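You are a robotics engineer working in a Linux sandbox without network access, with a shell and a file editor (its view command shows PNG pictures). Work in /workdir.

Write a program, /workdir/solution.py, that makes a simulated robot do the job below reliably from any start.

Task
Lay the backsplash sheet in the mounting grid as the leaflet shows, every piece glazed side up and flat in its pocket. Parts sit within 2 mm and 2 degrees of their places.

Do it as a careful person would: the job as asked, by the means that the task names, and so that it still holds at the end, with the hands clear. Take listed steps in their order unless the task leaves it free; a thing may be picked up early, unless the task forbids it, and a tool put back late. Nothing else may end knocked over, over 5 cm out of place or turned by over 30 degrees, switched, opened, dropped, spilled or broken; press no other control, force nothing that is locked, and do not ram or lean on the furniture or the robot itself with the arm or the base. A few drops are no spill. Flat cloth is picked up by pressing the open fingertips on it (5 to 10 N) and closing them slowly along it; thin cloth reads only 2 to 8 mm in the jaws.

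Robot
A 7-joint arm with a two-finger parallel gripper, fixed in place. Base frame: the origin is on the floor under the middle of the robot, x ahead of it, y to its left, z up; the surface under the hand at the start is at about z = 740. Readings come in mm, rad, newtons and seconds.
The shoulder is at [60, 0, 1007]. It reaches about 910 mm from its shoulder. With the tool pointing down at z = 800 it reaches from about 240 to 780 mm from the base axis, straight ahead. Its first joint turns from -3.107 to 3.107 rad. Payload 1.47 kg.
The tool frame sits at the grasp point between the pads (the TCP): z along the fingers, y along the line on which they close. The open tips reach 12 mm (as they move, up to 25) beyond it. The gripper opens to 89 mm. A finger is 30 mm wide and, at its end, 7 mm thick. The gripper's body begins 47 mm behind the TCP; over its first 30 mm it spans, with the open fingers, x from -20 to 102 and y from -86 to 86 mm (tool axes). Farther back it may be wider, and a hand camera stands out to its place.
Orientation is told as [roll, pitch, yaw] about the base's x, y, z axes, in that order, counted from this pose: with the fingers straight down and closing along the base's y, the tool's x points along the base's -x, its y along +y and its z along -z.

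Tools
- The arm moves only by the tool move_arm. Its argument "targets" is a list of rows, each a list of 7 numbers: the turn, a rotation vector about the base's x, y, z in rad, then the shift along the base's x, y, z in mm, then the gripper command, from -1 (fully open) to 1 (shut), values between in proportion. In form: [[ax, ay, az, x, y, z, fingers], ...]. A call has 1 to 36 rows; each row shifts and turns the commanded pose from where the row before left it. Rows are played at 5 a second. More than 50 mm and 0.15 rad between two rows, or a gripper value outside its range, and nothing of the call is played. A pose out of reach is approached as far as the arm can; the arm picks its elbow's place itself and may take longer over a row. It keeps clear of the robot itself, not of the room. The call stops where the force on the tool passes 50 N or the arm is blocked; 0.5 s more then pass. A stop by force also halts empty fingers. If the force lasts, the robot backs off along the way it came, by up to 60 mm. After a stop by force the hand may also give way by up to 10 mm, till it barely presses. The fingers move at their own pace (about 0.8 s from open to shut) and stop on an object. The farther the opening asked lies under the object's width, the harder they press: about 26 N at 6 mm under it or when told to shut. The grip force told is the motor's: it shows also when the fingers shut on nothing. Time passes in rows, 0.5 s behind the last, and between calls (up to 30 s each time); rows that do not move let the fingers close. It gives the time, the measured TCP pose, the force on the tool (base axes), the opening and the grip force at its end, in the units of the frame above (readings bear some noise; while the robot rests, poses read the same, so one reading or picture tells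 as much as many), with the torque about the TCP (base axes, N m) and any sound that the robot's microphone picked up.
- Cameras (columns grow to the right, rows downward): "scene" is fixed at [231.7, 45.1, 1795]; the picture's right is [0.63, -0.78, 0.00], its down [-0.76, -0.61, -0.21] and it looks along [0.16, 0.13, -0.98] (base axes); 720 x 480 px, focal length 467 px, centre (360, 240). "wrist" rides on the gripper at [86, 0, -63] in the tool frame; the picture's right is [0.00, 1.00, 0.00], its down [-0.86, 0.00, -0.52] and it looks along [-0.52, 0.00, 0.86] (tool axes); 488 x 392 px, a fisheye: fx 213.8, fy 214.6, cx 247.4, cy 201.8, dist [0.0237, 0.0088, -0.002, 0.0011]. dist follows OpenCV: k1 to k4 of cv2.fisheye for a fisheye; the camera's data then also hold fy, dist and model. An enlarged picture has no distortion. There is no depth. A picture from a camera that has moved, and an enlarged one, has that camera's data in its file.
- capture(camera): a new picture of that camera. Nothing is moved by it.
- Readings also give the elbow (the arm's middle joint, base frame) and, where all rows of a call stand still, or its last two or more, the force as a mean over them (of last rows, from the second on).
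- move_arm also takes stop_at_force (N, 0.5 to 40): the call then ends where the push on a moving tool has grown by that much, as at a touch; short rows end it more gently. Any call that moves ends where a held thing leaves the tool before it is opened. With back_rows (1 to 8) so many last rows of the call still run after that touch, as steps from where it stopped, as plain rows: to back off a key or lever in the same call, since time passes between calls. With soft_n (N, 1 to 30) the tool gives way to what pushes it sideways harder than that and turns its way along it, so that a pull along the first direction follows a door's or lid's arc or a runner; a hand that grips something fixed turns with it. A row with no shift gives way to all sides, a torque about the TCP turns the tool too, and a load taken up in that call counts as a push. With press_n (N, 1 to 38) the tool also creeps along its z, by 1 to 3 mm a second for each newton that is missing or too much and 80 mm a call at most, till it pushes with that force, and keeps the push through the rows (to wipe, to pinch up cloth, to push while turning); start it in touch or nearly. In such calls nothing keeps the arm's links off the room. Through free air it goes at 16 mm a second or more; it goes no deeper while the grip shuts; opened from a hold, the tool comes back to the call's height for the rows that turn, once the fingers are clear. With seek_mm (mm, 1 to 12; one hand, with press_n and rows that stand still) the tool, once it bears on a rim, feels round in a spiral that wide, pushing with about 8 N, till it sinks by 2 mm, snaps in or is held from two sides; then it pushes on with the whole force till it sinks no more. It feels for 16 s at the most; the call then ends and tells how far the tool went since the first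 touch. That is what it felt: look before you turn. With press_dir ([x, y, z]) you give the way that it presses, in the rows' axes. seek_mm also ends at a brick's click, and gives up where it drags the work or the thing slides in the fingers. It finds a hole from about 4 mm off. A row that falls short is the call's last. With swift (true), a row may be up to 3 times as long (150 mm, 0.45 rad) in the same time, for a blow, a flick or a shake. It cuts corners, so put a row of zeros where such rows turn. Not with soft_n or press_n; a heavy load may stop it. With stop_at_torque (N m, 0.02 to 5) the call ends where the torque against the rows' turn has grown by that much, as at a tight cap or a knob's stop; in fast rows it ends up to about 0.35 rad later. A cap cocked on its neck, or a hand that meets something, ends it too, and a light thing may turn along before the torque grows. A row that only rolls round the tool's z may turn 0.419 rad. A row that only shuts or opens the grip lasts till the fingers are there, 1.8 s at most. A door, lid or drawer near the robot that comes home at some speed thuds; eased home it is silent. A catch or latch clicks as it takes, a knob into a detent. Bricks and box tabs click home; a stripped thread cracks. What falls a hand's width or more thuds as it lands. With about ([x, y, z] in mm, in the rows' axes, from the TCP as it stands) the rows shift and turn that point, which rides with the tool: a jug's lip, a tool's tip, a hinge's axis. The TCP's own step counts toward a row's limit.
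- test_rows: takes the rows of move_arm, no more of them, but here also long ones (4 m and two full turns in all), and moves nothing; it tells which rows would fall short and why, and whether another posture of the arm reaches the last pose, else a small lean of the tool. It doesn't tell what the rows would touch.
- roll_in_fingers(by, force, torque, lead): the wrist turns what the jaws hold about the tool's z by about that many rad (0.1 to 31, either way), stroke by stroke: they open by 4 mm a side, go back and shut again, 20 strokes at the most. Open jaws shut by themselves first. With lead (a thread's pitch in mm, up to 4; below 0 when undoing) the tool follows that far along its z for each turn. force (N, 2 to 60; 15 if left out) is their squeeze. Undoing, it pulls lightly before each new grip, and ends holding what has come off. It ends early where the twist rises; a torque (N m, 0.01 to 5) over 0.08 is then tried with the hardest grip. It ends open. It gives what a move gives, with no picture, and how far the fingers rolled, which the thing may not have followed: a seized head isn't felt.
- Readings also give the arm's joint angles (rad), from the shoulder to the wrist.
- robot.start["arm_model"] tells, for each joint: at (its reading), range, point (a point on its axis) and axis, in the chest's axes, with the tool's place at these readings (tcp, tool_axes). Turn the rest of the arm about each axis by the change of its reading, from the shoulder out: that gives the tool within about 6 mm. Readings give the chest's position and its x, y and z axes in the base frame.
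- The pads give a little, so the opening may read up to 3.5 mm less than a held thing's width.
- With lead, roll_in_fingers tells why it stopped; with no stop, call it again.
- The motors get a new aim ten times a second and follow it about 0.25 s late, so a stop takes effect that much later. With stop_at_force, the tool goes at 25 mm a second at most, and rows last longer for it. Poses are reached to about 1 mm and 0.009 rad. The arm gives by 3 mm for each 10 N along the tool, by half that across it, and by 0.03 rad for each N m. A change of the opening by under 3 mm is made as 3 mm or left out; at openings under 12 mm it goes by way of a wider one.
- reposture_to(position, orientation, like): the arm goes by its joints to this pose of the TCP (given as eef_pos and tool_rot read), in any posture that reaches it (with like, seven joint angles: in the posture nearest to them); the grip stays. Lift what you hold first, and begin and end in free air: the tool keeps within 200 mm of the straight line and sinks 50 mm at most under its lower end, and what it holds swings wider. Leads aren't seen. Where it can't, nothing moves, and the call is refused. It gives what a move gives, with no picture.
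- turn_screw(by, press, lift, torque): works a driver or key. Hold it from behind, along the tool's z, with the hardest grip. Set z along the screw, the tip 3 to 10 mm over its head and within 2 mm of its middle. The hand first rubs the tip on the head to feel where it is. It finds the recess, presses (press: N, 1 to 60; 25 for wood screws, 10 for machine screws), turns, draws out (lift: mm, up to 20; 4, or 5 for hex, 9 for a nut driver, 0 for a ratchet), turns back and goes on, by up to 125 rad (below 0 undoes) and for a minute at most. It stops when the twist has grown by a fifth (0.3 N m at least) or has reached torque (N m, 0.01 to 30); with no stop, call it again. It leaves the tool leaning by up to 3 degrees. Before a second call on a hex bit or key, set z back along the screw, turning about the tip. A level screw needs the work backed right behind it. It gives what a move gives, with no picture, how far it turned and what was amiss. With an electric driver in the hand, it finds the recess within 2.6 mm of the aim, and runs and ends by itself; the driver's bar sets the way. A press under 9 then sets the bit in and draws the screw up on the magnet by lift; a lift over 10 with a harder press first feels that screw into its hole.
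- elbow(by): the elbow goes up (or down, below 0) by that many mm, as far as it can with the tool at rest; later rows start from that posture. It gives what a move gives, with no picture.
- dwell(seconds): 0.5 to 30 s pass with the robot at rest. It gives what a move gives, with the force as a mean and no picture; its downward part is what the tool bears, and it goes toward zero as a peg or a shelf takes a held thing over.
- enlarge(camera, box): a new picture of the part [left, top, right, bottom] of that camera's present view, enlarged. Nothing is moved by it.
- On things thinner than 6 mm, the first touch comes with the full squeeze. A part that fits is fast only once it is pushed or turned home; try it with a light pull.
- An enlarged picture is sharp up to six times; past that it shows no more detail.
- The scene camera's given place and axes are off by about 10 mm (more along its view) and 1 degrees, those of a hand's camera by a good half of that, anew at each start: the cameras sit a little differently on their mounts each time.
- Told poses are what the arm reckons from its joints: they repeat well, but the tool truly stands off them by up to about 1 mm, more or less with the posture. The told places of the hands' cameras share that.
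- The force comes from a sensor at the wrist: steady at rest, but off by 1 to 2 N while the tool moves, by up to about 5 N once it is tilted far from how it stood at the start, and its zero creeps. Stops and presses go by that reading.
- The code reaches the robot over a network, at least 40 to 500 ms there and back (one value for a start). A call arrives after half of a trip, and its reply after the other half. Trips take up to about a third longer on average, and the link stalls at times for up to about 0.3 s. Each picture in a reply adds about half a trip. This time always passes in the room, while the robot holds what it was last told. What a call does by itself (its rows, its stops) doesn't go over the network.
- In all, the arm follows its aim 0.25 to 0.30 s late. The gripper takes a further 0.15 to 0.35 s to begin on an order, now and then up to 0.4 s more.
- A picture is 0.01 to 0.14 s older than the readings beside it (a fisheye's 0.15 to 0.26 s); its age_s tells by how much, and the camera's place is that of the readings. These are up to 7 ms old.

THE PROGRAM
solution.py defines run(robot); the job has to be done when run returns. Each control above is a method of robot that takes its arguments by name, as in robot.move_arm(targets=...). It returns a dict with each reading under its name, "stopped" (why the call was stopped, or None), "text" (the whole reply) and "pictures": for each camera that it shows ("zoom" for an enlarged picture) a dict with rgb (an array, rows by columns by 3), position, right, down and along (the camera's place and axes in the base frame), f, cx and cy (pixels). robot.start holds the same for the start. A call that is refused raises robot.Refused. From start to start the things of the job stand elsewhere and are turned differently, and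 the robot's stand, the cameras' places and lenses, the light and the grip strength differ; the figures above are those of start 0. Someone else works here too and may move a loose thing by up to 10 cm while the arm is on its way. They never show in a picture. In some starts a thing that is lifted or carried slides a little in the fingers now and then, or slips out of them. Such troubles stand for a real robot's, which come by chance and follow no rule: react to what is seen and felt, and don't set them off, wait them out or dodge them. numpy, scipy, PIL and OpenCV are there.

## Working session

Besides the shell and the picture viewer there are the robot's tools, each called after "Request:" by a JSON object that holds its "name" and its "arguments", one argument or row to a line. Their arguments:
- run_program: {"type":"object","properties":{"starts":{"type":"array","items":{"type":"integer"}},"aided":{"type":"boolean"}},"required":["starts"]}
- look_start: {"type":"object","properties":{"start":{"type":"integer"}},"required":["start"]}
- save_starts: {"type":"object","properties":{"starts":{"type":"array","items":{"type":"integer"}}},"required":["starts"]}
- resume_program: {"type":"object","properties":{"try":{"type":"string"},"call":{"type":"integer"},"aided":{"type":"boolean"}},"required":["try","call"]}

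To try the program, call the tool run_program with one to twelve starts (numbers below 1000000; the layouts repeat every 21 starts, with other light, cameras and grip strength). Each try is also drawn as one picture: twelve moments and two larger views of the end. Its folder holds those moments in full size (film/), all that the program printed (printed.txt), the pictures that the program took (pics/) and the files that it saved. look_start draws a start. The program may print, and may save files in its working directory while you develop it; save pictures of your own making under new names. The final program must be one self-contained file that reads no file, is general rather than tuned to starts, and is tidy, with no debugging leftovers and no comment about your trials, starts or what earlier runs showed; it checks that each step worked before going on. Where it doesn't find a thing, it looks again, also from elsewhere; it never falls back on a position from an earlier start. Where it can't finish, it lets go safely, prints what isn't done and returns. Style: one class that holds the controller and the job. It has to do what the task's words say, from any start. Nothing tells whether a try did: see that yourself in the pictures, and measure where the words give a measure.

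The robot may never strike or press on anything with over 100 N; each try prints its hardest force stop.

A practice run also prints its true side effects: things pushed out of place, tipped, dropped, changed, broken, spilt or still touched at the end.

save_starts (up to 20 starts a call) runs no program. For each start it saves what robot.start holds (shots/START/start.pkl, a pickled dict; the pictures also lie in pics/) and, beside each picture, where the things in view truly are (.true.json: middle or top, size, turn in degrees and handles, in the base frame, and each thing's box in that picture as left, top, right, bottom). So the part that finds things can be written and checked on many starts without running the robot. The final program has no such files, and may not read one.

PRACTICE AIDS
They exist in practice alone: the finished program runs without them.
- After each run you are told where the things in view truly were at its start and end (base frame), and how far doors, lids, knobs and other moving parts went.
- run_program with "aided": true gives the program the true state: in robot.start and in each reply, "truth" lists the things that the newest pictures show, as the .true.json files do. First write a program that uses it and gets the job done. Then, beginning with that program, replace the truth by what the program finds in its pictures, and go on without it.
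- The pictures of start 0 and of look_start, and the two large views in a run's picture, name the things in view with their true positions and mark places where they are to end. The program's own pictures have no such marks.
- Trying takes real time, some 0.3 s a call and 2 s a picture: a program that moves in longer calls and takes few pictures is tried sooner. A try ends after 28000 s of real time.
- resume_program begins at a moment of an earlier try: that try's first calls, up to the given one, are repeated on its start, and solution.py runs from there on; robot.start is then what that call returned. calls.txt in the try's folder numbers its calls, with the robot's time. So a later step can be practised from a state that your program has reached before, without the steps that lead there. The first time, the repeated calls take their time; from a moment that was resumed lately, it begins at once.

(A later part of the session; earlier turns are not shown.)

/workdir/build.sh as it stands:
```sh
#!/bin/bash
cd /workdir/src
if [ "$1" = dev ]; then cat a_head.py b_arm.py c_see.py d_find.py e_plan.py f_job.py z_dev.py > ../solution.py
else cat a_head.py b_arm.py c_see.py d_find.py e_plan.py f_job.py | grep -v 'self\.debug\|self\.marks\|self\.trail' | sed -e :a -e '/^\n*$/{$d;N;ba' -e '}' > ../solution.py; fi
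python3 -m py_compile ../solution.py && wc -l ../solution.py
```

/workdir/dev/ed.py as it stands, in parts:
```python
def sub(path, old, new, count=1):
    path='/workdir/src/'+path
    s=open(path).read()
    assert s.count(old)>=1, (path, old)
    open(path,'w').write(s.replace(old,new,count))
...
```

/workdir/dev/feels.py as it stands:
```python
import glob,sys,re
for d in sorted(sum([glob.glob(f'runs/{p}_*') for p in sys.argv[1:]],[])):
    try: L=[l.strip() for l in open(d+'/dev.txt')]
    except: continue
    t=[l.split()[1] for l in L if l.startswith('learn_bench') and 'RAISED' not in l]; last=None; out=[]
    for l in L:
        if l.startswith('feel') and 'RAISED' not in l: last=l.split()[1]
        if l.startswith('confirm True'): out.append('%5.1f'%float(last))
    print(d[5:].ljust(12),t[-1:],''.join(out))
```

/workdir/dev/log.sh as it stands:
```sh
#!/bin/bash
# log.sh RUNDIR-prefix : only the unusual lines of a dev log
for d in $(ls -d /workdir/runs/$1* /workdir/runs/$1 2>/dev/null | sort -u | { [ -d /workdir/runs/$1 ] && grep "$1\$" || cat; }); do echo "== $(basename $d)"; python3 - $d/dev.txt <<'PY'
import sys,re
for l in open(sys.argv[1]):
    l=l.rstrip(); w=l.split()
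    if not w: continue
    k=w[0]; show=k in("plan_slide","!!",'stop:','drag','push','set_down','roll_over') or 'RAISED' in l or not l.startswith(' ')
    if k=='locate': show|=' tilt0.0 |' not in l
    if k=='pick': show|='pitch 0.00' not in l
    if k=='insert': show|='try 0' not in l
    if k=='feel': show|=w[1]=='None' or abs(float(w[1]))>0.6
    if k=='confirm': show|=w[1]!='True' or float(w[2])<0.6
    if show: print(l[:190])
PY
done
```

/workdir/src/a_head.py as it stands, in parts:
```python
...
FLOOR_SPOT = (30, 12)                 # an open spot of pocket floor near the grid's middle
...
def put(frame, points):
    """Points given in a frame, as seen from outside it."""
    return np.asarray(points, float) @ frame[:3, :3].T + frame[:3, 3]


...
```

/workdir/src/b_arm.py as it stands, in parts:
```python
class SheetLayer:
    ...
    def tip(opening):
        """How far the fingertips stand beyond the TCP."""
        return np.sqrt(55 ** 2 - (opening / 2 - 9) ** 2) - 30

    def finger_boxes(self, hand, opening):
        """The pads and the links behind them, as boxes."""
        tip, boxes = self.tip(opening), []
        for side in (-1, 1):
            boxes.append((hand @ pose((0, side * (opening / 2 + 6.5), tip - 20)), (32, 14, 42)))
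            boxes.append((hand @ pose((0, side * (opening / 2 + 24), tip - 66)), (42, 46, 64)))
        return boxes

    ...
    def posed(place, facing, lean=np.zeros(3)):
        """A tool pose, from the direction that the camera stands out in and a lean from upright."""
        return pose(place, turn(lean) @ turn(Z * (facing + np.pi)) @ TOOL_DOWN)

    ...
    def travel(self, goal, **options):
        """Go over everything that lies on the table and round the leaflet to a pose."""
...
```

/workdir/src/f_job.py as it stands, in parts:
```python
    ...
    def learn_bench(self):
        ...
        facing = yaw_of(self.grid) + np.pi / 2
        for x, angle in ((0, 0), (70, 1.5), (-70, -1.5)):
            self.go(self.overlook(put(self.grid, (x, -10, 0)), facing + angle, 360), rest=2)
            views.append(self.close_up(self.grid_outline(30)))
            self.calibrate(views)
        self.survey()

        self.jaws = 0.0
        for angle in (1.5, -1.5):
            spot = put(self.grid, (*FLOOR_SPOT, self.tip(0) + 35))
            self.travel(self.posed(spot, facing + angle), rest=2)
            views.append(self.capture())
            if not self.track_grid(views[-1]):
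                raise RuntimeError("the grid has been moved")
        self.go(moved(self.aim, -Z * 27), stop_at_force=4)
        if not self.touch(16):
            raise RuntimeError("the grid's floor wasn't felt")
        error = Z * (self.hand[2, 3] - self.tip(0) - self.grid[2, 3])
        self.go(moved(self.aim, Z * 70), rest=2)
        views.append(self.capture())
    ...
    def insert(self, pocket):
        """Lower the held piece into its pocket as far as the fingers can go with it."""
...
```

View /workdir/tmp/m.png

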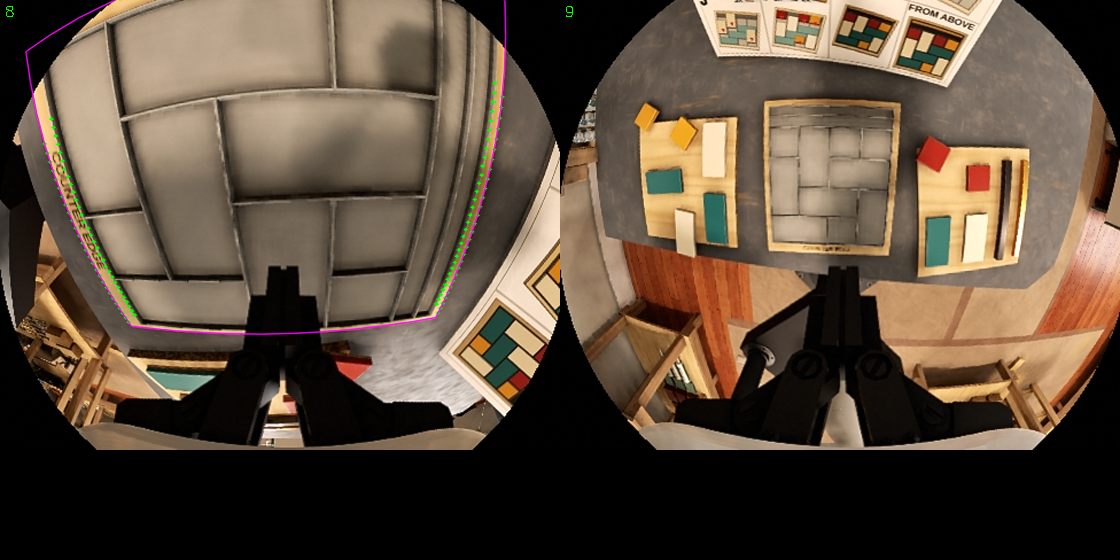

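```bash
cd /workdir && python3 - <<'EOF'
import sys; sys.path.insert(0,'dev')
from ed import sub, between
sub('f_job.py','''        for angle in (1.5, -1.5):
            spot = put(self.grid, (*FLOOR_SPOT, self.tip(0) + 35))
            self.travel(self.posed(spot, facing + angle), rest=2)
''','''        for side in (-1, 1):
            spot = put(self.grid, (side * FLOOR_SPOT[0], FLOOR_SPOT[1], self.tip(0) + 35))
            self.travel(self.posed(spot, facing - side * 1.5), rest=2)
''')
EOF
./build.sh dev; for s in 61 56 60 42 46; do dev/log.sh 040_start$s | sed 's/| free.*\(#[0-9]*\)/\1/' | cut -c1-130; done; python3 dev/feels.py 040
```

```text
1735 ../solution.py
== 040_start61
   learn_bench RAISED the grid has been moved [380.9 325.8 811.4] #8
!! Looking again: the grid has been moved
   learn_bench RAISED the grid has been moved [382.  326.7 811.5] #16
!! Looking again: the grid has been moved
   feel 4.50 #43
   push [-4.72  4.91  0.  ] [ 0.27 -1.43 20.4 ] #45
   locate teal [437.31 174.98 757.67] yaw42.2 tilt0.4 #48
   confirm True 0.41 #81
   locate cream [  2.28 503.21 754.65] yaw124.4 tilt17.0 #82
   locate cream [  2.18 503.17 754.51] yaw124.4 tilt16.9 #84
   locate cream [  2.19 503.11 754.53] yaw124.4 tilt17.0 #85
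   locate amber [153.59 726.65 759.01] yaw101.5 tilt27.0 #112
   locate amber [153.53 726.66 757.59] yaw101.7 tilt26.2 #114
   plan_slide [-15.     2.46   5.  ] [138.47 698.43 757.54] yaw101.7 tilt0.0 #114
   feel -5.28 #114
   drag [-15.07 -28.23  -0.  ] #114
   insert [-0.17 -0.37 -7.46  0.1   0.23  0.21] False 7.76 try 2 #126
   feel 4.10 #126
   push [-6.44 -6.21  0.  ] [ 1.1  1.8 19.9] #128
!! The sheet is laid.
== 040_start56
   locate RAISED the trim piece isn't where it was seen [648.44 135.37 757.95] yaw41.5 tilt0.5 0.25 751.70 0.25 #14
!! Looking again: the trim piece isn't where it was seen
   plan_slide [ 0. -0.  6.] [668.42 154.48 757.74] yaw41.9 tilt0.0 #20
   drag [ 12.04 -10.54   0.  ] #20
   locate amber [183.22 774.74 755.62] yaw4.4 tilt19.3 #102
   locate amber [183.12 774.91 757.48] yaw4.2 tilt20.4 #104
   plan_slide [-11.44 -15.     5.  ] [148.46 694.02 756.74] yaw4.2 tilt0.0 #104
   feel -6.26 #104
   drag [-34.66 -80.89  -0.  ] #104
!! The sheet is laid.
== 040_start60
   locate RAISED the trim piece isn't where it was seen [652.15  25.67 757.77] yaw40.2 tilt1.4 0.25 752.00 0.25 #15
!! Looking again: the trim piece isn't where it was seen
   locate amber [182.18 558.42 758.84] yaw28.8 tilt3.8 #94
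!! The sheet is laid.
== 040_start42
   insert RAISED the trim piece has slipped out [ 491.4 -184.   804.8] #16
!! Looking again: the trim piece has slipped out
   insert RAISED the red piece has slipped out [557.5  -4.8 803.2] #82
!! Looking again: the red piece has slipped out
!! The sheet is laid.
== 040_start46
   feel 0.80 #19
   locate teal [131.54 524.68 757.6 ] yaw146.1 tilt17.6 #44
   locate teal [131.44 524.75 757.53] yaw146.1 tilt17.0 #46
   locate teal [131.42 524.75 757.43] yaw146.0 tilt16.6 #47
   feel 4.80 #79
   feel 1.01 #81
   drag [-6.35 -7.16 -0.  ] #81
   locate red [652.24 352.71 756.57] yaw149.4 tilt18.7 #83
   locate red [652.27 352.59 756.92] yaw149.3 tilt18.1 #85
   plan_slide [ 3.17 15.    5.  ] [634.45 336.52 760.14] yaw149.3 tilt0.0 #85
   feel -1.00 #85
   drag [-17.82 -16.07   0.  ] #85
   locate amber [340.41 678.92 764.37] yaw15.0 tilt5.3 #93
   pick [-0.  -1.6 20.7] pitch 4.01 open 48.00 27.30 [-2.89  1.13 20.96] #97
   feel 4.70 #100
   push [ 5.24 -4.74  0.  ] [ 1.16 -2.57 19.7 ] #102
   feel 5.10 #102
   push [-9.95  9.   -0.  ] [ 1.73 -0.71 19.6 ] #104
   locate amber [290.88 747.95 760.1 ] yaw5.3 tilt16.5 #106
   locate amber [290.62 747.9  759.64] yaw5.1 tilt17.7 #108
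   plan_slide [-13.72 -15.     5.  ] [257.93 674.89 760.14] yaw5.1 tilt0.0 #108
   feel -3.97 #108
   drag [-32.69 -73.02   0.  ] #108
   feel 3.70 #114
   push [-5.78 -6.4  -0.  ] [ 0.75  0.96 20.1 ] #116
   feel -0.70 #116
!! The sheet is laid.
040_start42  ['739.64']   0.1  0.1  0.3  0.2  0.5  0.0  0.3  0.3  0.1 -0.1  0.0  0.1
040_start46  ['743.14']   0.8  0.6  0.1 -0.2 -0.5  0.1  0.2 -0.1  0.6  0.5  0.4 -0.7
040_start54  ['740.24']   0.3  0.3  0.1  0.1  0.2  0.1  0.2  0.0  0.4  0.3  0.2  0.1
040_start55  [] 
040_start56  ['739.74']   0.1  0.0  0.0  0.1  0.3  0.3  0.0 -0.2  0.2  0.2  0.0  0.2
040_start57  ['739.84']   0.1  0.1  0.2  0.2  0.2 -0.0  0.2  0.4  0.4  0.0  0.3  0.2
040_start58  [] 
040_start60  ['740.04']  -0.3 -0.4 -0.2 -0.1  0.0  0.1 -0.2  0.0 -0.2 -0.3 -0.4 -0.1
040_start61  ['740.54']   0.3  0.3  0.1  0.1  0.2  0.2  0.1  0.1  0.3  0.1  0.2  0.2
040_start63  ['740.14']  -0.6 -0.4 -0.8 -0.7 -0.3 -0.3 -0.5 -0.3 -0.6 -0.4 -0.4 -0.3
```

Request:
{"name": "run_program", "arguments": {
  "starts": [55,58,64,65,66,67,68,69,70,71]
}}

```text
start 55: the program ran to its end; ended at 590 s after 406 calls; force stops 0; side effects: none; picture: runs/041_start55/film.png
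truly, at the start (base frame, mm): tile mounting grid middle [330.0, 396.0, 748.0], turned -40.0 degrees; herringbone tile middle [113.0, 482.0, 757.0], turned 46.0 degrees; herringbone tile middle [28.0, 509.0, 757.0], turned 40.0 degrees; herringbone tile middle [69.0, 619.0, 757.0], turned -40.0 degrees; herringbone tile middle [204.0, 577.0, 757.0], turned 46.0 degrees; herringbone tile middle [421.0, 181.0, 757.0], turned 57.0 degrees; herringbone tile middle [488.0, 138.0, 757.0], turned 57.0 degrees; accent tile middle [175.0, 650.0, 757.0], turned 98.0 degrees; accent tile middle [501.0, 324.0, 757.0], turned -63.0 degrees; accent tile middle [552.0, 238.0, 757.0], turned 57.0 degrees; accent tile middle [125.0, 754.0, 753.0], turned -71.0 degrees; pencil liner middle [568.0, 147.0, 760.0], turned 57.0 degrees; brass edge trim middle [607.0, 122.0, 758.0], turned 57.0 degrees; trim board middle [520.0, 178.0, 746.0], turned -33.0 degrees
truly, at the end (base frame, mm): tile mounting grid middle [331.0, 397.0, 748.0], turned -40.0 degrees; herringbone tile middle [305.0, 367.0, 757.0], turned 140.0 degrees; herringbone tile middle [335.0, 443.0, 757.0], turned 50.0 degrees; herringbone tile middle [232.0, 360.0, 757.0], turned -40.0 degrees; herringbone tile middle [348.0, 296.0, 757.0], turned 50.0 degrees; herringbone tile middle [378.0, 372.0, 757.0], turned -41.0 degrees; herringbone tile middle [262.0, 436.0, 757.0], turned 49.0 degrees; accent tile middle [431.0, 395.0, 757.0], turned 50.0 degrees; accent tile middle [392.0, 429.0, 757.0], turned -40.0 degrees; accent tile middle [313.0, 496.0, 757.0], turned 50.0 degrees; accent tile middle [291.0, 310.0, 757.0], turned -130.0 degrees; pencil liner middle [396.0, 473.0, 760.0], turned 140.0 degrees;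 brass edge trim middle [407.0, 486.0, 758.0], turned 140.0 degrees; trim board middle [520.0, 178.0, 746.0], turned -33.0 degrees; backsplash leaflet middle [530.0, 625.0, 873.0], turned -48.0 degrees
Looking again: the trim piece has slipped out
Looking again: the teal piece has slipped out
Looking again: the cream piece isn't where it was seen
The sheet is laid.

start 58: the program ran to its end; ended at 639 s after 390 calls; force stops 0; side effects: none; picture: runs/041_start58/film.png
truly, at the start (base frame, mm): tile mounting grid middle [488.0, 449.0, 748.0], turned -45.0 degrees; herringbone tile middle [276.0, 514.0, 757.0], turned 42.0 degrees; herringbone tile middle [245.0, 597.0, 757.0], turned -131.0 degrees; herringbone tile middle [106.0, 606.0, 755.0], turned -45.0 degrees; herringbone tile middle [414.0, 621.0, 757.0], turned 26.0 degrees; herringbone tile middle [556.0, 276.0, 757.0], turned 49.0 degrees; herringbone tile middle [633.0, 205.0, 757.0], turned 45.0 degrees; accent tile middle [175.0, 661.0, 757.0], turned 64.0 degrees; accent tile middle [660.0, 345.0, 757.0], turned 45.0 degrees; accent tile middle [716.0, 288.0, 757.0], turned 45.0 degrees; accent tile middle [269.0, 765.0, 757.0], turned 121.0 degrees; pencil liner middle [713.0, 195.0, 760.0], turned 45.0 degrees; brass edge trim middle [745.0, 163.0, 758.0], turned 45.0 degrees; tile board middle [272.0, 618.0, 746.0], turned -48.0 degrees
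truly, at the end (base frame, mm): tile mounting grid middle [488.0, 449.0, 748.0], turned -45.0 degrees; herringbone tile middle [459.0, 421.0, 757.0], turned 135.0 degrees; herringbone tile middle [423.0, 495.0, 757.0], turned -135.0 degrees; herringbone tile middle [385.0, 422.0, 757.0], turned -45.0 degrees; herringbone tile middle [496.0, 348.0, 757.0], turned 45.0 degrees; herringbone tile middle [533.0, 421.0, 757.0], turned -45.0 degrees; herringbone tile middle [496.0, 495.0, 757.0], turned 45.0 degrees; accent tile middle [588.0, 439.0, 757.0], turned 44.0 degrees; accent tile middle [478.0, 550.0, 757.0], turned 45.0 degrees; accent tile middle [552.0, 476.0, 757.0], turned 45.0 degrees; accent tile middle [441.0, 366.0, 757.0], turned 45.0 degrees; pencil liner middle [559.0, 520.0, 760.0], turned 135.0 degrees; brass edge trim middle [572.0, 532.0, 758.0], turned 135.0 degrees; tile board middle [272.0, 618.0, 746.0], turned -48.0 degrees; trim board middle [672.0, 236.0, 746.0], turned -45.0 degrees; backsplash leaflet middle [616.0, 728.0, 873.0], turned -45.0 degrees
Looking again: the cream piece has slipped out
Looking again: the amber piece has slipped out
The sheet is laid.

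start 64: the program ran to its end; ended at 703 s after 417 calls; force stops 0; side effects: none; picture: runs/041_start64/film.png
truly, at the start (base frame, mm): tile mounting grid middle [424.0, 409.0, 748.0], turned -42.0 degrees; herringbone tile middle [222.0, 529.0, 757.0], turned 48.0 degrees; herringbone tile middle [163.0, 583.0, 757.0], turned 48.0 degrees; herringbone tile middle [46.0, 634.0, 757.0], turned -46.0 degrees; herringbone tile middle [344.0, 679.0, 757.0], turned 61.0 degrees; herringbone tile middle [509.0, 232.0, 757.0], turned 42.0 degrees; herringbone tile middle [563.0, 172.0, 757.0], turned 42.0 degrees; accent tile middle [283.0, 749.0, 753.0], turned -20.0 degrees; accent tile middle [637.0, 350.0, 757.0], turned -101.0 degrees; accent tile middle [662.0, 267.0, 757.0], turned -133.0 degrees; accent tile middle [201.0, 707.0, 757.0], turned 17.0 degrees; pencil liner middle [642.0, 159.0, 760.0], turned 42.0 degrees; brass edge trim middle [641.0, 98.0, 758.0], turned -134.0 degrees; trim board middle [603.0, 202.0, 746.0], turned -48.0 degrees
truly, at the end (base frame, mm): tile mounting grid middle [423.0, 410.0, 748.0], turned -41.0 degrees; herringbone tile middle [397.0, 380.0, 757.0], turned -41.0 degrees; herringbone tile middle [429.0, 455.0, 757.0], turned 48.0 degrees; herringbone tile middle [323.0, 375.0, 757.0], turned -42.0 degrees; herringbone tile middle [438.0, 309.0, 757.0], turned 48.0 degrees; herringbone tile middle [470.0, 384.0, 757.0], turned -41.0 degrees; herringbone tile middle [356.0, 451.0, 757.0], turned 49.0 degrees; accent tile middle [382.0, 324.0, 757.0], turned -41.0 degrees; accent tile middle [485.0, 441.0, 757.0], turned -41.0 degrees; accent tile middle [408.0, 509.0, 757.0], turned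 -132.0 degrees; accent tile middle [524.0, 407.0, 757.0], turned -41.0 degrees; pencil liner middle [490.0, 484.0, 760.0], turned -42.0 degrees; brass edge trim middle [502.0, 498.0, 758.0], turned -41.0 degrees; trim board middle [603.0, 202.0, 746.0], turned -48.0 degrees; tile board middle [207.0, 632.0, 746.0], turned -42.0 degrees; backsplash leaflet middle [648.0, 670.0, 873.0], turned -41.0 degrees
Looking again: the cream piece has slipped out
Looking again: the amber piece has slipped out
The sheet is laid.

start 65: the program ran to its end; ended at 545 s after 385 calls; force stops 0; side effects: none; picture: runs/041_start65/film.png
truly, at the start (base frame, mm): tile mounting grid middle [418.0, 436.0, 748.0], turned -45.0 degrees; herringbone tile middle [219.0, 512.0, 757.0], turned 128.0 degrees; herringbone tile middle [161.0, 611.0, 757.0], turned 47.0 degrees; herringbone tile middle [61.0, 640.0, 755.0], turned 18.0 degrees; herringbone tile middle [334.0, 599.0, 757.0], turned 68.0 degrees; herringbone tile middle [505.0, 261.0, 757.0], turned 45.0 degrees; herringbone tile middle [562.0, 205.0, 757.0], turned 45.0 degrees; accent tile middle [270.0, 659.0, 757.0], turned 44.0 degrees; accent tile middle [620.0, 404.0, 755.0], turned 159.0 degrees; accent tile middle [645.0, 288.0, 757.0], turned 45.0 degrees; accent tile middle [257.0, 750.0, 757.0], turned -57.0 degrees; pencil liner middle [642.0, 195.0, 760.0], turned 45.0 degrees; brass edge trim middle [675.0, 163.0, 758.0], turned 45.0 degrees; trim board middle [601.0, 236.0, 746.0], turned -45.0 degrees
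truly, at the end (base frame, mm): tile mounting grid middle [418.0, 436.0, 748.0], turned -45.0 degrees; herringbone tile middle [390.0, 407.0, 757.0], turned 135.0 degrees; herringbone tile middle [426.0, 481.0, 757.0], turned 45.0 degrees; herringbone tile middle [317.0, 407.0, 757.0], turned 135.0 degrees; herringbone tile middle [427.0, 334.0, 757.0], turned 45.0 degrees; herringbone tile middle [464.0, 408.0, 757.0], turned -45.0 degrees; herringbone tile middle [354.0, 481.0, 757.0], turned 45.0 degrees; accent tile middle [519.0, 426.0, 757.0], turned 45.0 degrees; accent tile middle [482.0, 463.0, 757.0], turned 135.0 degrees; accent tile middle [409.0, 536.0, 757.0], turned 45.0 degrees; accent tile middle [372.0, 353.0, 757.0], turned -45.0 degrees; pencil liner middle [490.0, 506.0, 760.0], turned 135.0 degrees; brass edge trim middle [502.0, 519.0, 758.0], turned 135.0 degrees; trim board middle [601.0, 236.0, 746.0], turned -45.0 degrees; backsplash leaflet middle [661.0, 649.0, 873.0], turned -45.0 degrees; tile board middle [221.0, 611.0, 746.0], turned -46.0 degrees
The sheet is laid.

start 66: the program ran to its end; ended at 550 s after 409 calls; force stops 0; side effects: none; picture: runs/041_start66/film.png
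truly, at the start (base frame, mm): tile mounting grid middle [491.0, 18.0, 748.0], turned -85.0 degrees; herringbone tile middle [439.0, 209.0, 757.0], turned -1.0 degrees; herringbone tile middle [412.0, 288.0, 757.0], turned 158.0 degrees; herringbone tile middle [390.0, 419.0, 756.0], turned -71.0 degrees; herringbone tile middle [571.0, 207.0, 757.0], turned -1.0 degrees; herringbone tile middle [442.0, -173.0, 757.0], turned 0.0 degrees; herringbone tile middle [597.0, -157.0, 757.0], turned 173.0 degrees; accent tile middle [574.0, 287.0, 757.0], turned -1.0 degrees; accent tile middle [630.0, -265.0, 753.0], turned -93.0 degrees; accent tile middle [560.0, -253.0, 757.0], turned 0.0 degrees; accent tile middle [535.0, 356.0, 757.0], turned -79.0 degrees; pencil liner middle [492.0, -316.0, 760.0], turned 0.0 degrees; brass edge trim middle [509.0, -394.0, 753.0], turned -8.0 degrees; tile board middle [506.0, 288.0, 746.0], turned -91.0 degrees; backsplash leaflet middle [771.0, 47.0, 873.0], turned -91.0 degrees
truly, at the end (base frame, mm): tile mounting grid middle [491.0, 18.0, 748.0], turned -85.0 degrees; herringbone tile middle [508.0, -32.0, 757.0], turned -85.0 degrees; herringbone tile middle [471.0, 95.0, 757.0], turned -175.0 degrees; herringbone tile middle [395.0, 63.0, 757.0], turned -86.0 degrees; herringbone tile middle [432.0, -64.0, 757.0], turned 5.0 degrees; herringbone tile middle [452.0, 15.0, 757.0], turned -85.0 degrees; herringbone tile middle [527.0, 47.0, 757.0], turned -175.0 degrees; accent tile middle [402.0, -15.0, 757.0], turned 4.0 degrees; accent tile middle [558.0, -3.0, 757.0], turned -85.0 degrees; accent tile middle [549.0, 101.0, 757.0], turned 5.0 degrees; accent tile middle [562.0, -54.0, 757.0], turned -85.0 degrees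; pencil liner middle [591.0, 26.0, 760.0], turned -86.0 degrees; brass edge trim middle [609.0, 28.0, 758.0], turned -85.0 degrees; trim board middle [492.0, -258.0, 746.0], turned -90.0 degrees; tile board middle [506.0, 288.0, 746.0], turned -91.0 degrees; backsplash leaflet middle [771.0, 47.0, 873.0], turned -91.0 degrees
Looking again: stopped in row 2: the held thing left the tool; the commanded pose is now the measured one
Looking again: the liner piece isn't where it was seen
The sheet is laid.

start 67: the program ran to its end; ended at 727 s after 428 calls; force stops 0; side effects: none; picture: runs/041_start67/film.png
truly, at the start (base frame, mm): tile mounting grid middle [446.0, 407.0, 748.0], turned -42.0 degrees; herringbone tile middle [249.0, 497.0, 757.0], turned 43.0 degrees; herringbone tile middle [217.0, 587.0, 757.0], turned -147.0 degrees; herringbone tile middle [130.0, 523.0, 754.0], turned -34.0 degrees; herringbone tile middle [164.0, 659.0, 757.0], turned 63.0 degrees; herringbone tile middle [537.0, 198.0, 757.0], turned 49.0 degrees; herringbone tile middle [597.0, 146.0, 757.0], turned 49.0 degrees; accent tile middle [338.0, 677.0, 757.0], turned 104.0 degrees; accent tile middle [649.0, 351.0, 753.0], turned -31.0 degrees; accent tile middle [691.0, 280.0, 757.0], turned 123.0 degrees; accent tile middle [289.0, 745.0, 755.0], turned -82.0 degrees; pencil liner middle [678.0, 143.0, 760.0], turned 49.0 degrees; brass edge trim middle [713.0, 113.0, 758.0], turned 49.0 degrees; tile board middle [242.0, 601.0, 746.0], turned -47.0 degrees
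truly, at the end (base frame, mm): tile mounting grid middle [446.0, 407.0, 748.0], turned -42.0 degrees; herringbone tile middle [493.0, 381.0, 757.0], turned -42.0 degrees; herringbone tile middle [452.0, 452.0, 757.0], turned -132.0 degrees; herringbone tile middle [345.0, 373.0, 757.0], turned -42.0 degrees; herringbone tile middle [460.0, 306.0, 757.0], turned 48.0 degrees; herringbone tile middle [419.0, 377.0, 757.0], turned -42.0 degrees; herringbone tile middle [378.0, 449.0, 757.0], turned 48.0 degrees; accent tile middle [546.0, 402.0, 757.0], turned 48.0 degrees; accent tile middle [508.0, 437.0, 757.0], turned -42.0 degrees; accent tile middle [431.0, 507.0, 757.0], turned 138.0 degrees; accent tile middle [403.0, 322.0, 757.0], turned -132.0 degrees; pencil liner middle [512.0, 481.0, 760.0], turned -42.0 degrees; brass edge trim middle [525.0, 494.0, 758.0], turned -42.0 degrees; trim board middle [634.0, 181.0, 746.0], turned -41.0 degrees; tile board middle [242.0, 601.0, 746.0], turned -47.0 degrees; backsplash leaflet middle [741.0, 561.0, 873.0], turned -58.0 degrees
Looking again: the trim piece isn't where it was seen
Looking again: the teal piece has slipped out
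Looking again: the teal piece isn't where it was seen
The sheet is laid.

start 68: the program ran to its end; ended at 632 s after 420 calls; force stops 0; side effects: none; picture: runs/041_start68/film.png
truly, at the start (base frame, mm): tile mounting grid middle [385.0, 318.0, 748.0], turned -49.0 degrees; herringbone tile middle [208.0, 397.0, 757.0], turned 57.0 degrees; herringbone tile middle [137.0, 465.0, 757.0], turned 45.0 degrees; herringbone tile middle [18.0, 534.0, 755.0], turned -76.0 degrees; herringbone tile middle [287.0, 502.0, 757.0], turned 45.0 degrees; herringbone tile middle [484.0, 135.0, 757.0], turned 46.0 degrees; herringbone tile middle [541.0, 79.0, 757.0], turned 46.0 degrees; accent tile middle [211.0, 680.0, 754.0], turned -72.0 degrees; accent tile middle [598.0, 275.0, 755.0], turned -18.0 degrees; accent tile middle [667.0, 210.0, 755.0], turned 28.0 degrees; accent tile middle [247.0, 612.0, 757.0], turned 35.0 degrees; pencil liner middle [621.0, 71.0, 760.0], turned 46.0 degrees; brass edge trim middle [654.0, 39.0, 758.0], turned 46.0 degrees; tile board middle [184.0, 512.0, 746.0], turned -45.0 degrees; backsplash leaflet middle [603.0, 585.0, 873.0], turned -41.0 degrees; trim board middle [579.0, 111.0, 746.0], turned -44.0 degrees
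truly, at the end (base frame, mm): tile mounting grid middle [385.0, 318.0, 748.0], turned -49.0 degrees; herringbone tile middle [429.0, 287.0, 757.0], turned -49.0 degrees; herringbone tile middle [323.0, 367.0, 757.0], turned 41.0 degrees; herringbone tile middle [282.0, 296.0, 757.0], turned -49.0 degrees; herringbone tile middle [387.0, 215.0, 757.0], turned 41.0 degrees; herringbone tile middle [355.0, 292.0, 757.0], turned 131.0 degrees; herringbone tile middle [397.0, 363.0, 757.0], turned 41.0 degrees; accent tile middle [334.0, 237.0, 757.0], turned -139.0 degrees; accent tile middle [382.0, 419.0, 757.0], turned -49.0 degrees; accent tile middle [450.0, 341.0, 757.0], turned 41.0 degrees; accent tile middle [484.0, 302.0, 757.0], turned 41.0 degrees; pencil liner middle [460.0, 384.0, 760.0], turned 131.0 degrees; brass edge trim middle [474.0, 396.0, 758.0], turned 131.0 degrees; trim board middle [579.0, 111.0, 746.0], turned -44.0 degrees
truly, parts that move: kettle switch turns from 0 (shut) to 14 (open) degrees: 0 at the start, 0 to 0 on the way, 0 at the end
Looking again: the trim piece isn't where it was seen
The sheet is laid.

start 69: the program ran to its end; ended at 509 s after 364 calls; force stops 0; side effects: none; picture: runs/041_start69/film.png
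truly, at the start (base frame, mm): tile mounting grid middle [345.0, 367.0, 748.0], turned -47.0 degrees; herringbone tile middle [187.0, 477.0, 757.0], turned -146.0 degrees; herringbone tile middle [101.0, 514.0, 757.0], turned 41.0 degrees; herringbone tile middle [33.0, 616.0, 757.0], turned -55.0 degrees; herringbone tile middle [277.0, 577.0, 757.0], turned 42.0 degrees; herringbone tile middle [435.0, 204.0, 757.0], turned 41.0 degrees; herringbone tile middle [479.0, 128.0, 757.0], turned 41.0 degrees; accent tile middle [188.0, 588.0, 757.0], turned -45.0 degrees; accent tile middle [554.0, 327.0, 757.0], turned -53.0 degrees; accent tile middle [577.0, 221.0, 757.0], turned 41.0 degrees; accent tile middle [148.0, 737.0, 753.0], turned -100.0 degrees; pencil liner middle [567.0, 129.0, 760.0], turned 41.0 degrees; brass edge trim middle [581.0, 47.0, 756.0], turned -125.0 degrees; tile board middle [150.0, 558.0, 746.0], turned -49.0 degrees; backsplash leaflet middle [504.0, 616.0, 873.0], turned -46.0 degrees
truly, at the end (base frame, mm): tile mounting grid middle [345.0, 367.0, 748.0], turned -47.0 degrees; herringbone tile middle [316.0, 340.0, 757.0], turned -47.0 degrees; herringbone tile middle [355.0, 411.0, 757.0], turned 43.0 degrees; herringbone tile middle [242.0, 342.0, 757.0], turned -47.0 degrees; herringbone tile middle [350.0, 265.0, 757.0], turned 43.0 degrees; herringbone tile middle [389.0, 337.0, 757.0], turned 133.0 degrees; herringbone tile middle [282.0, 415.0, 757.0], turned 43.0 degrees; accent tile middle [445.0, 354.0, 757.0], turned -47.0 degrees; accent tile middle [410.0, 391.0, 757.0], turned -47.0 degrees; accent tile middle [339.0, 468.0, 757.0], turned 43.0 degrees; accent tile middle [296.0, 285.0, 757.0], turned -137.0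 degrees; pencil liner middle [419.0, 434.0, 760.0], turned 133.0 degrees; brass edge trim middle [432.0, 447.0, 758.0], turned -47.0 degrees; tile board middle [150.0, 558.0, 746.0], turned -49.0 degrees; trim board middle [529.0, 173.0, 746.0], turned -49.0 degrees; backsplash leaflet middle [504.0, 616.0, 873.0], turned -46.0 degrees
The sheet is laid.

start 70: the program ran to its end; ended at 554 s after 357 calls; force stops 0; side effects: none; picture: runs/041_start70/film.png
truly, at the start (base frame, mm): tile mounting grid middle [348.0, 436.0, 748.0], turned -45.0 degrees; herringbone tile middle [138.0, 516.0, 757.0], turned 46.0 degrees; herringbone tile middle [65.0, 560.0, 757.0], turned 54.0 degrees; herringbone tile middle [2.0, 658.0, 757.0], turned -35.0 degrees; herringbone tile middle [229.0, 611.0, 757.0], turned 46.0 degrees; herringbone tile middle [445.0, 239.0, 757.0], turned 49.0 degrees; herringbone tile middle [506.0, 187.0, 757.0], turned 49.0 degrees; accent tile middle [141.0, 627.0, 757.0], turned 97.0 degrees; accent tile middle [521.0, 328.0, 757.0], turned 49.0 degrees; accent tile middle [582.0, 276.0, 757.0], turned 49.0 degrees; accent tile middle [144.0, 797.0, 753.0], turned -30.0 degrees; pencil liner middle [586.0, 184.0, 760.0], turned 49.0 degrees; brass edge trim middle [612.0, 356.0, 746.0], turned -45.0 degrees; tile board middle [126.0, 619.0, 746.0], turned -44.0 degrees
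truly, at the end (base frame, mm): tile mounting grid middle [348.0, 436.0, 748.0], turned -45.0 degrees; herringbone tile middle [319.0, 408.0, 757.0], turned 135.0 degrees; herringbone tile middle [356.0, 481.0, 757.0], turned 45.0 degrees; herringbone tile middle [246.0, 408.0, 757.0], turned -45.0 degrees; herringbone tile middle [356.0, 334.0, 757.0], turned 45.0 degrees; herringbone tile middle [393.0, 408.0, 757.0], turned 135.0 degrees; herringbone tile middle [283.0, 481.0, 757.0], turned 45.0 degrees; accent tile middle [448.0, 425.0, 757.0], turned 45.0 degrees; accent tile middle [411.0, 463.0, 757.0], turned 45.0 degrees; accent tile middle [338.0, 536.0, 757.0], turned 45.0 degrees; accent tile middle [302.0, 352.0, 757.0], turned -45.0 degrees; pencil liner middle [418.0, 506.0, 760.0], turned 135.0 degrees; brass edge trim middle [431.0, 519.0, 758.0], turned 135.0 degrees; trim board middle [542.0, 221.0, 746.0], turned -41.0 degrees; backsplash leaflet middle [533.0, 655.0, 873.0], turned -36.0 degrees
The sheet is laid.

start 71: the program ran to its end; ended at 545 s after 396 calls; force stops 0; side effects: none; picture: runs/041_start71/film.png
truly, at the start (base frame, mm): tile mounting grid middle [454.0, 330.0, 748.0], turned -45.0 degrees; herringbone tile middle [261.0, 359.0, 757.0], turned -136.0 degrees; herringbone tile middle [208.0, 465.0, 757.0], turned 45.0 degrees; herringbone tile middle [271.0, 691.0, 754.0], turned -21.0 degrees; herringbone tile middle [396.0, 559.0, 755.0], turned -1.0 degrees; herringbone tile middle [541.0, 155.0, 757.0], turned 45.0 degrees; herringbone tile middle [597.0, 99.0, 757.0], turned 45.0 degrees; accent tile middle [182.0, 531.0, 757.0], turned 35.0 degrees; accent tile middle [651.0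, 296.0, 757.0], turned -64.0 degrees; accent tile middle [681.0, 182.0, 757.0], turned 45.0 degrees; accent tile middle [212.0, 611.0, 757.0], turned 40.0 degrees; pencil liner middle [677.0, 89.0, 760.0], turned 45.0 degrees; brass edge trim middle [710.0, 57.0, 758.0], turned 45.0 degrees; tile board middle [254.0, 512.0, 746.0], turned -45.0 degrees
truly, at the end (base frame, mm): tile mounting grid middle [454.0, 330.0, 748.0], turned -45.0 degrees; herringbone tile middle [499.0, 301.0, 757.0], turned 135.0 degrees; herringbone tile middle [389.0, 375.0, 757.0], turned 45.0 degrees; herringbone tile middle [352.0, 301.0, 757.0], turned -45.0 degrees; herringbone tile middle [463.0, 228.0, 757.0], turned 45.0 degrees; herringbone tile middle [425.0, 301.0, 757.0], turned -45.0 degrees; herringbone tile middle [462.0, 374.0, 757.0], turned 45.0 degrees; accent tile middle [408.0, 246.0, 757.0], turned 45.0 degrees; accent tile middle [518.0, 357.0, 757.0], turned -45.0 degrees; accent tile middle [444.0, 430.0, 757.0], turned 45.0 degrees; accent tile middle [554.0, 320.0, 757.0], turned 45.0 degrees; pencil liner middle [525.0, 400.0, 760.0], turned -45.0 degrees; brass edge trim middle [537.0, 413.0, 758.0], turned -45.0 degrees; trim board middle [636.0, 130.0, 746.0], turned -45.0 degrees; tile board middle [254.0, 512.0, 746.0], turned -45.0 degrees; backsplash leaflet middle [633.0, 599.0, 873.0], turned -41.0 degrees
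truly, parts that move: kettle switch turns from 0 (shut) to 14 (open) degrees: 0 at the start, 0 to 0 on the way, 0 at the end
Looking again: the trim piece isn't where it was seen
The sheet is laid.
```

```bash
cd /workdir && for s in 55 58 64 65 66 67 68 69 70 71; do dev/log.sh 041_start$s | sed 's/| free.*\(#[0-9]*\)/\1/' | grep -v "locate [a-z]* \[\|Looking again" | cut -c1-130; done
```

```text
== 041_start55
   insert RAISED the trim piece has slipped out [507.3 302.3 805.4] #15
   insert RAISED the teal piece has slipped out [301.6 363.7 786.6] #49
   locate RAISED the cream piece isn't where it was seen [488.89 138.17 757.38] yaw57.2 tilt0.2 0.00 751.70 0.00 #65
   plan_slide [-15.  -13.3   5. ] [104.97 702.57 756.74] yaw17.0 tilt0.0 #113
   feel -1.91 #113
   drag [-21.32 -51.78   0.  ] #113
   insert [ 0.59  0.1  -6.65  0.41 -0.07 -0.11] False 5.63 try 1 #122
!! The sheet is laid.
== 041_start58
   insert RAISED the cream piece has slipped out [567.4 344.  803.7] #62
   plan_slide [-6.   -3.77  5.  ] [224.72 681.02 757.24] yaw30.5 tilt0.0 #101
   drag [-44.15 -85.25  -0.  ] #101
   insert RAISED the amber piece has slipped out [326.4 603.8 792.4] #104
!! The sheet is laid.
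== 041_start64
   feel 3.60 #19
   push [-5.33  4.75 -0.  ] [-0.81 -0.78 19.8 ] #21
   plan_slide [-41.    13.39   5.  ] [310.28 659.3  756.94] yaw61.1 tilt0.0 #69
   feel -9.17 #69
   drag [-34.46 -20.31  -0.  ] #69
   insert RAISED the cream piece has slipped out [440.  311.1 792.9] #73
   plan_slide [-15.     4.66   5.  ] [251.9  676.04 756.94] yaw70.9 tilt0.0 #109
   feel -2.47 #109
   drag [-31.92 -73.35   0.  ] #109
   insert RAISED the amber piece has slipped out [318.7 595.3 798.7] #112
!! The sheet is laid.
== 041_start65
   feel 3.20 #35
   push [ 6.03  6.11 -0.  ] [-1.8  -1.68 19.6 ] #37
   plan_slide [-15.     8.97   5.  ] [596.14 398.62 757.14] yaw71.7 tilt0.0 #85
   feel -3.60 #85
   drag [-23.14  -6.36   0.  ] #85
   plan_slide [-6.   -5.47  5.  ] [238.   681.05 757.14] yaw33.0 tilt0.0 #100
   drag [-18.24 -69.65   0.  ] #100
!! The sheet is laid.
== 041_start66
   stop: stopped in row 2: the held thing left the tool; the commanded pose is  [ 510.2 -395.3  779.6] [ 0.  -0.1  0. ]
   pick RAISED stopped in row 2: the held thing left the tool; the commanded pose is now the measured one [ 510.2 -395.3  779.6] #
   plan_slide [-0.  0.  6.] [ 508.51 -414.1   746.24] yaw174.6 tilt0.0 #21
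   drag [  1.28 -15.95   0.  ] #21
   locate RAISED the liner piece isn't where it was seen [528.8  417.03 756.22] yaw178.8 tilt26.4 0.42 752.20 0.49 740.20 0.50 #31
   confirm True 0.58 #43
   feel 2.80 #49
   push [-0.67  8.29  0.  ] [ 0.83 -1.82 20.4 ] #51
   pick [-1.6  0.  20.7] pitch 4.01 open 47.90 26.20 [ 0.62  0.56 21.4 ] #101
!! The sheet is laid.
== 041_start67
   locate RAISED the trim piece isn't where it was seen [712.83 112.41 757.51] yaw49.6 tilt2.0 0.25 751.80 0.25 #15
   insert RAISED the teal piece has slipped out [520.9 222.6 797.6] #46
   locate RAISED the teal piece isn't where it was seen [493.94 379.63 760.1 ] yaw138.4 tilt5.1 0.91 756.80 0.75 751.84 0.84 #57
   plan_slide [ 3.25 15.    5.  ] [631.5  334.66 756.84] yaw149.3 tilt0.0 #100
   feel -0.80 #100
   drag [-17.78 -16.12   0.  ] #100
   pick [-0.  -1.6 20.7] pitch 4.01 open 47.90 27.00 [-1.5   0.22 19.98] #110
   plan_slide [-15.   -14.79   5.  ] [241.83 680.3  756.84] yaw4.9 tilt0.0 #117
   feel -4.83 #117
   drag [-47.01 -64.73   0.  ] #117
!! The sheet is laid.
== 041_start68
   locate RAISED the trim piece isn't where it was seen [653.87  39.38 757.81] yaw45.8 tilt0.6 0.25 751.90 0.25 #14
   plan_slide [-0. -0.  6.] [663.21  56.95 757.94] yaw46.2 tilt0.0 #20
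   drag [ 10.56 -12.02   0.  ] #20
   insert [ 0.18  0.03 -4.23  0.23 -0.05 -0.11] False 3.73 try 1 #31
   feel 3.20 #63
   push [ 5.56 -6.32 -0.  ] [-0.97  1.22 20.3 ] #65
   pick [-11.2   0.   20.7] pitch 4.01 open 48.00 27.10 [ 9.29  0.16 21.66] #101
   plan_slide [-15.    -7.47   5.  ] [190.36 666.06 756.94] yaw16.6 tilt0.0 #115
   drag [-19.6  -13.85   0.  ] #115
!! The sheet is laid.
== 041_start69
   pick [ 1.74 -0.   23.7 ] pitch 4.01 open 13.00 22.10 [-0.44 -1.11 24.86] #16
   feel 4.00 #28
   push [-4.96  5.41  0.  ] [ 1.07 -1.48 20.2 ] #30
   plan_slide [-15.    -7.44   5.  ] [136.32 700.1  756.54] yaw78.7 tilt0.0 #97
   feel -1.80 #97
   drag [-11.8  -38.22   0.  ] #97
!! The sheet is laid.
== 041_start70
   plan_slide [ 2.33 15.    5.  ] [ 95.61 704.33 757.14] yaw149.2 tilt0.0 #95
   feel -1.37 #95
   drag [-47.09 -92.73   0.  ] #95
!! The sheet is laid.
== 041_start71
   locate RAISED the trim piece isn't where it was seen [711.85  56.56 758.21] yaw44.9 tilt1.2 0.44 752.40 0.46 #15
   plan_slide [ 1.87 15.    5.  ] [253.61 677.08 757.44] yaw158.4 tilt0.0 #53
   feel -3.34 #53
   drag [-18.69 -15.05   0.  ] #53
   plan_slide [-15.    -1.43   5.  ] [637.31 298.19 757.44] yaw25.0 tilt0.0 #93
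   feel -5.47 #93
   drag [-15.79   2.58   0.  ] #93
!! The sheet is laid.
```

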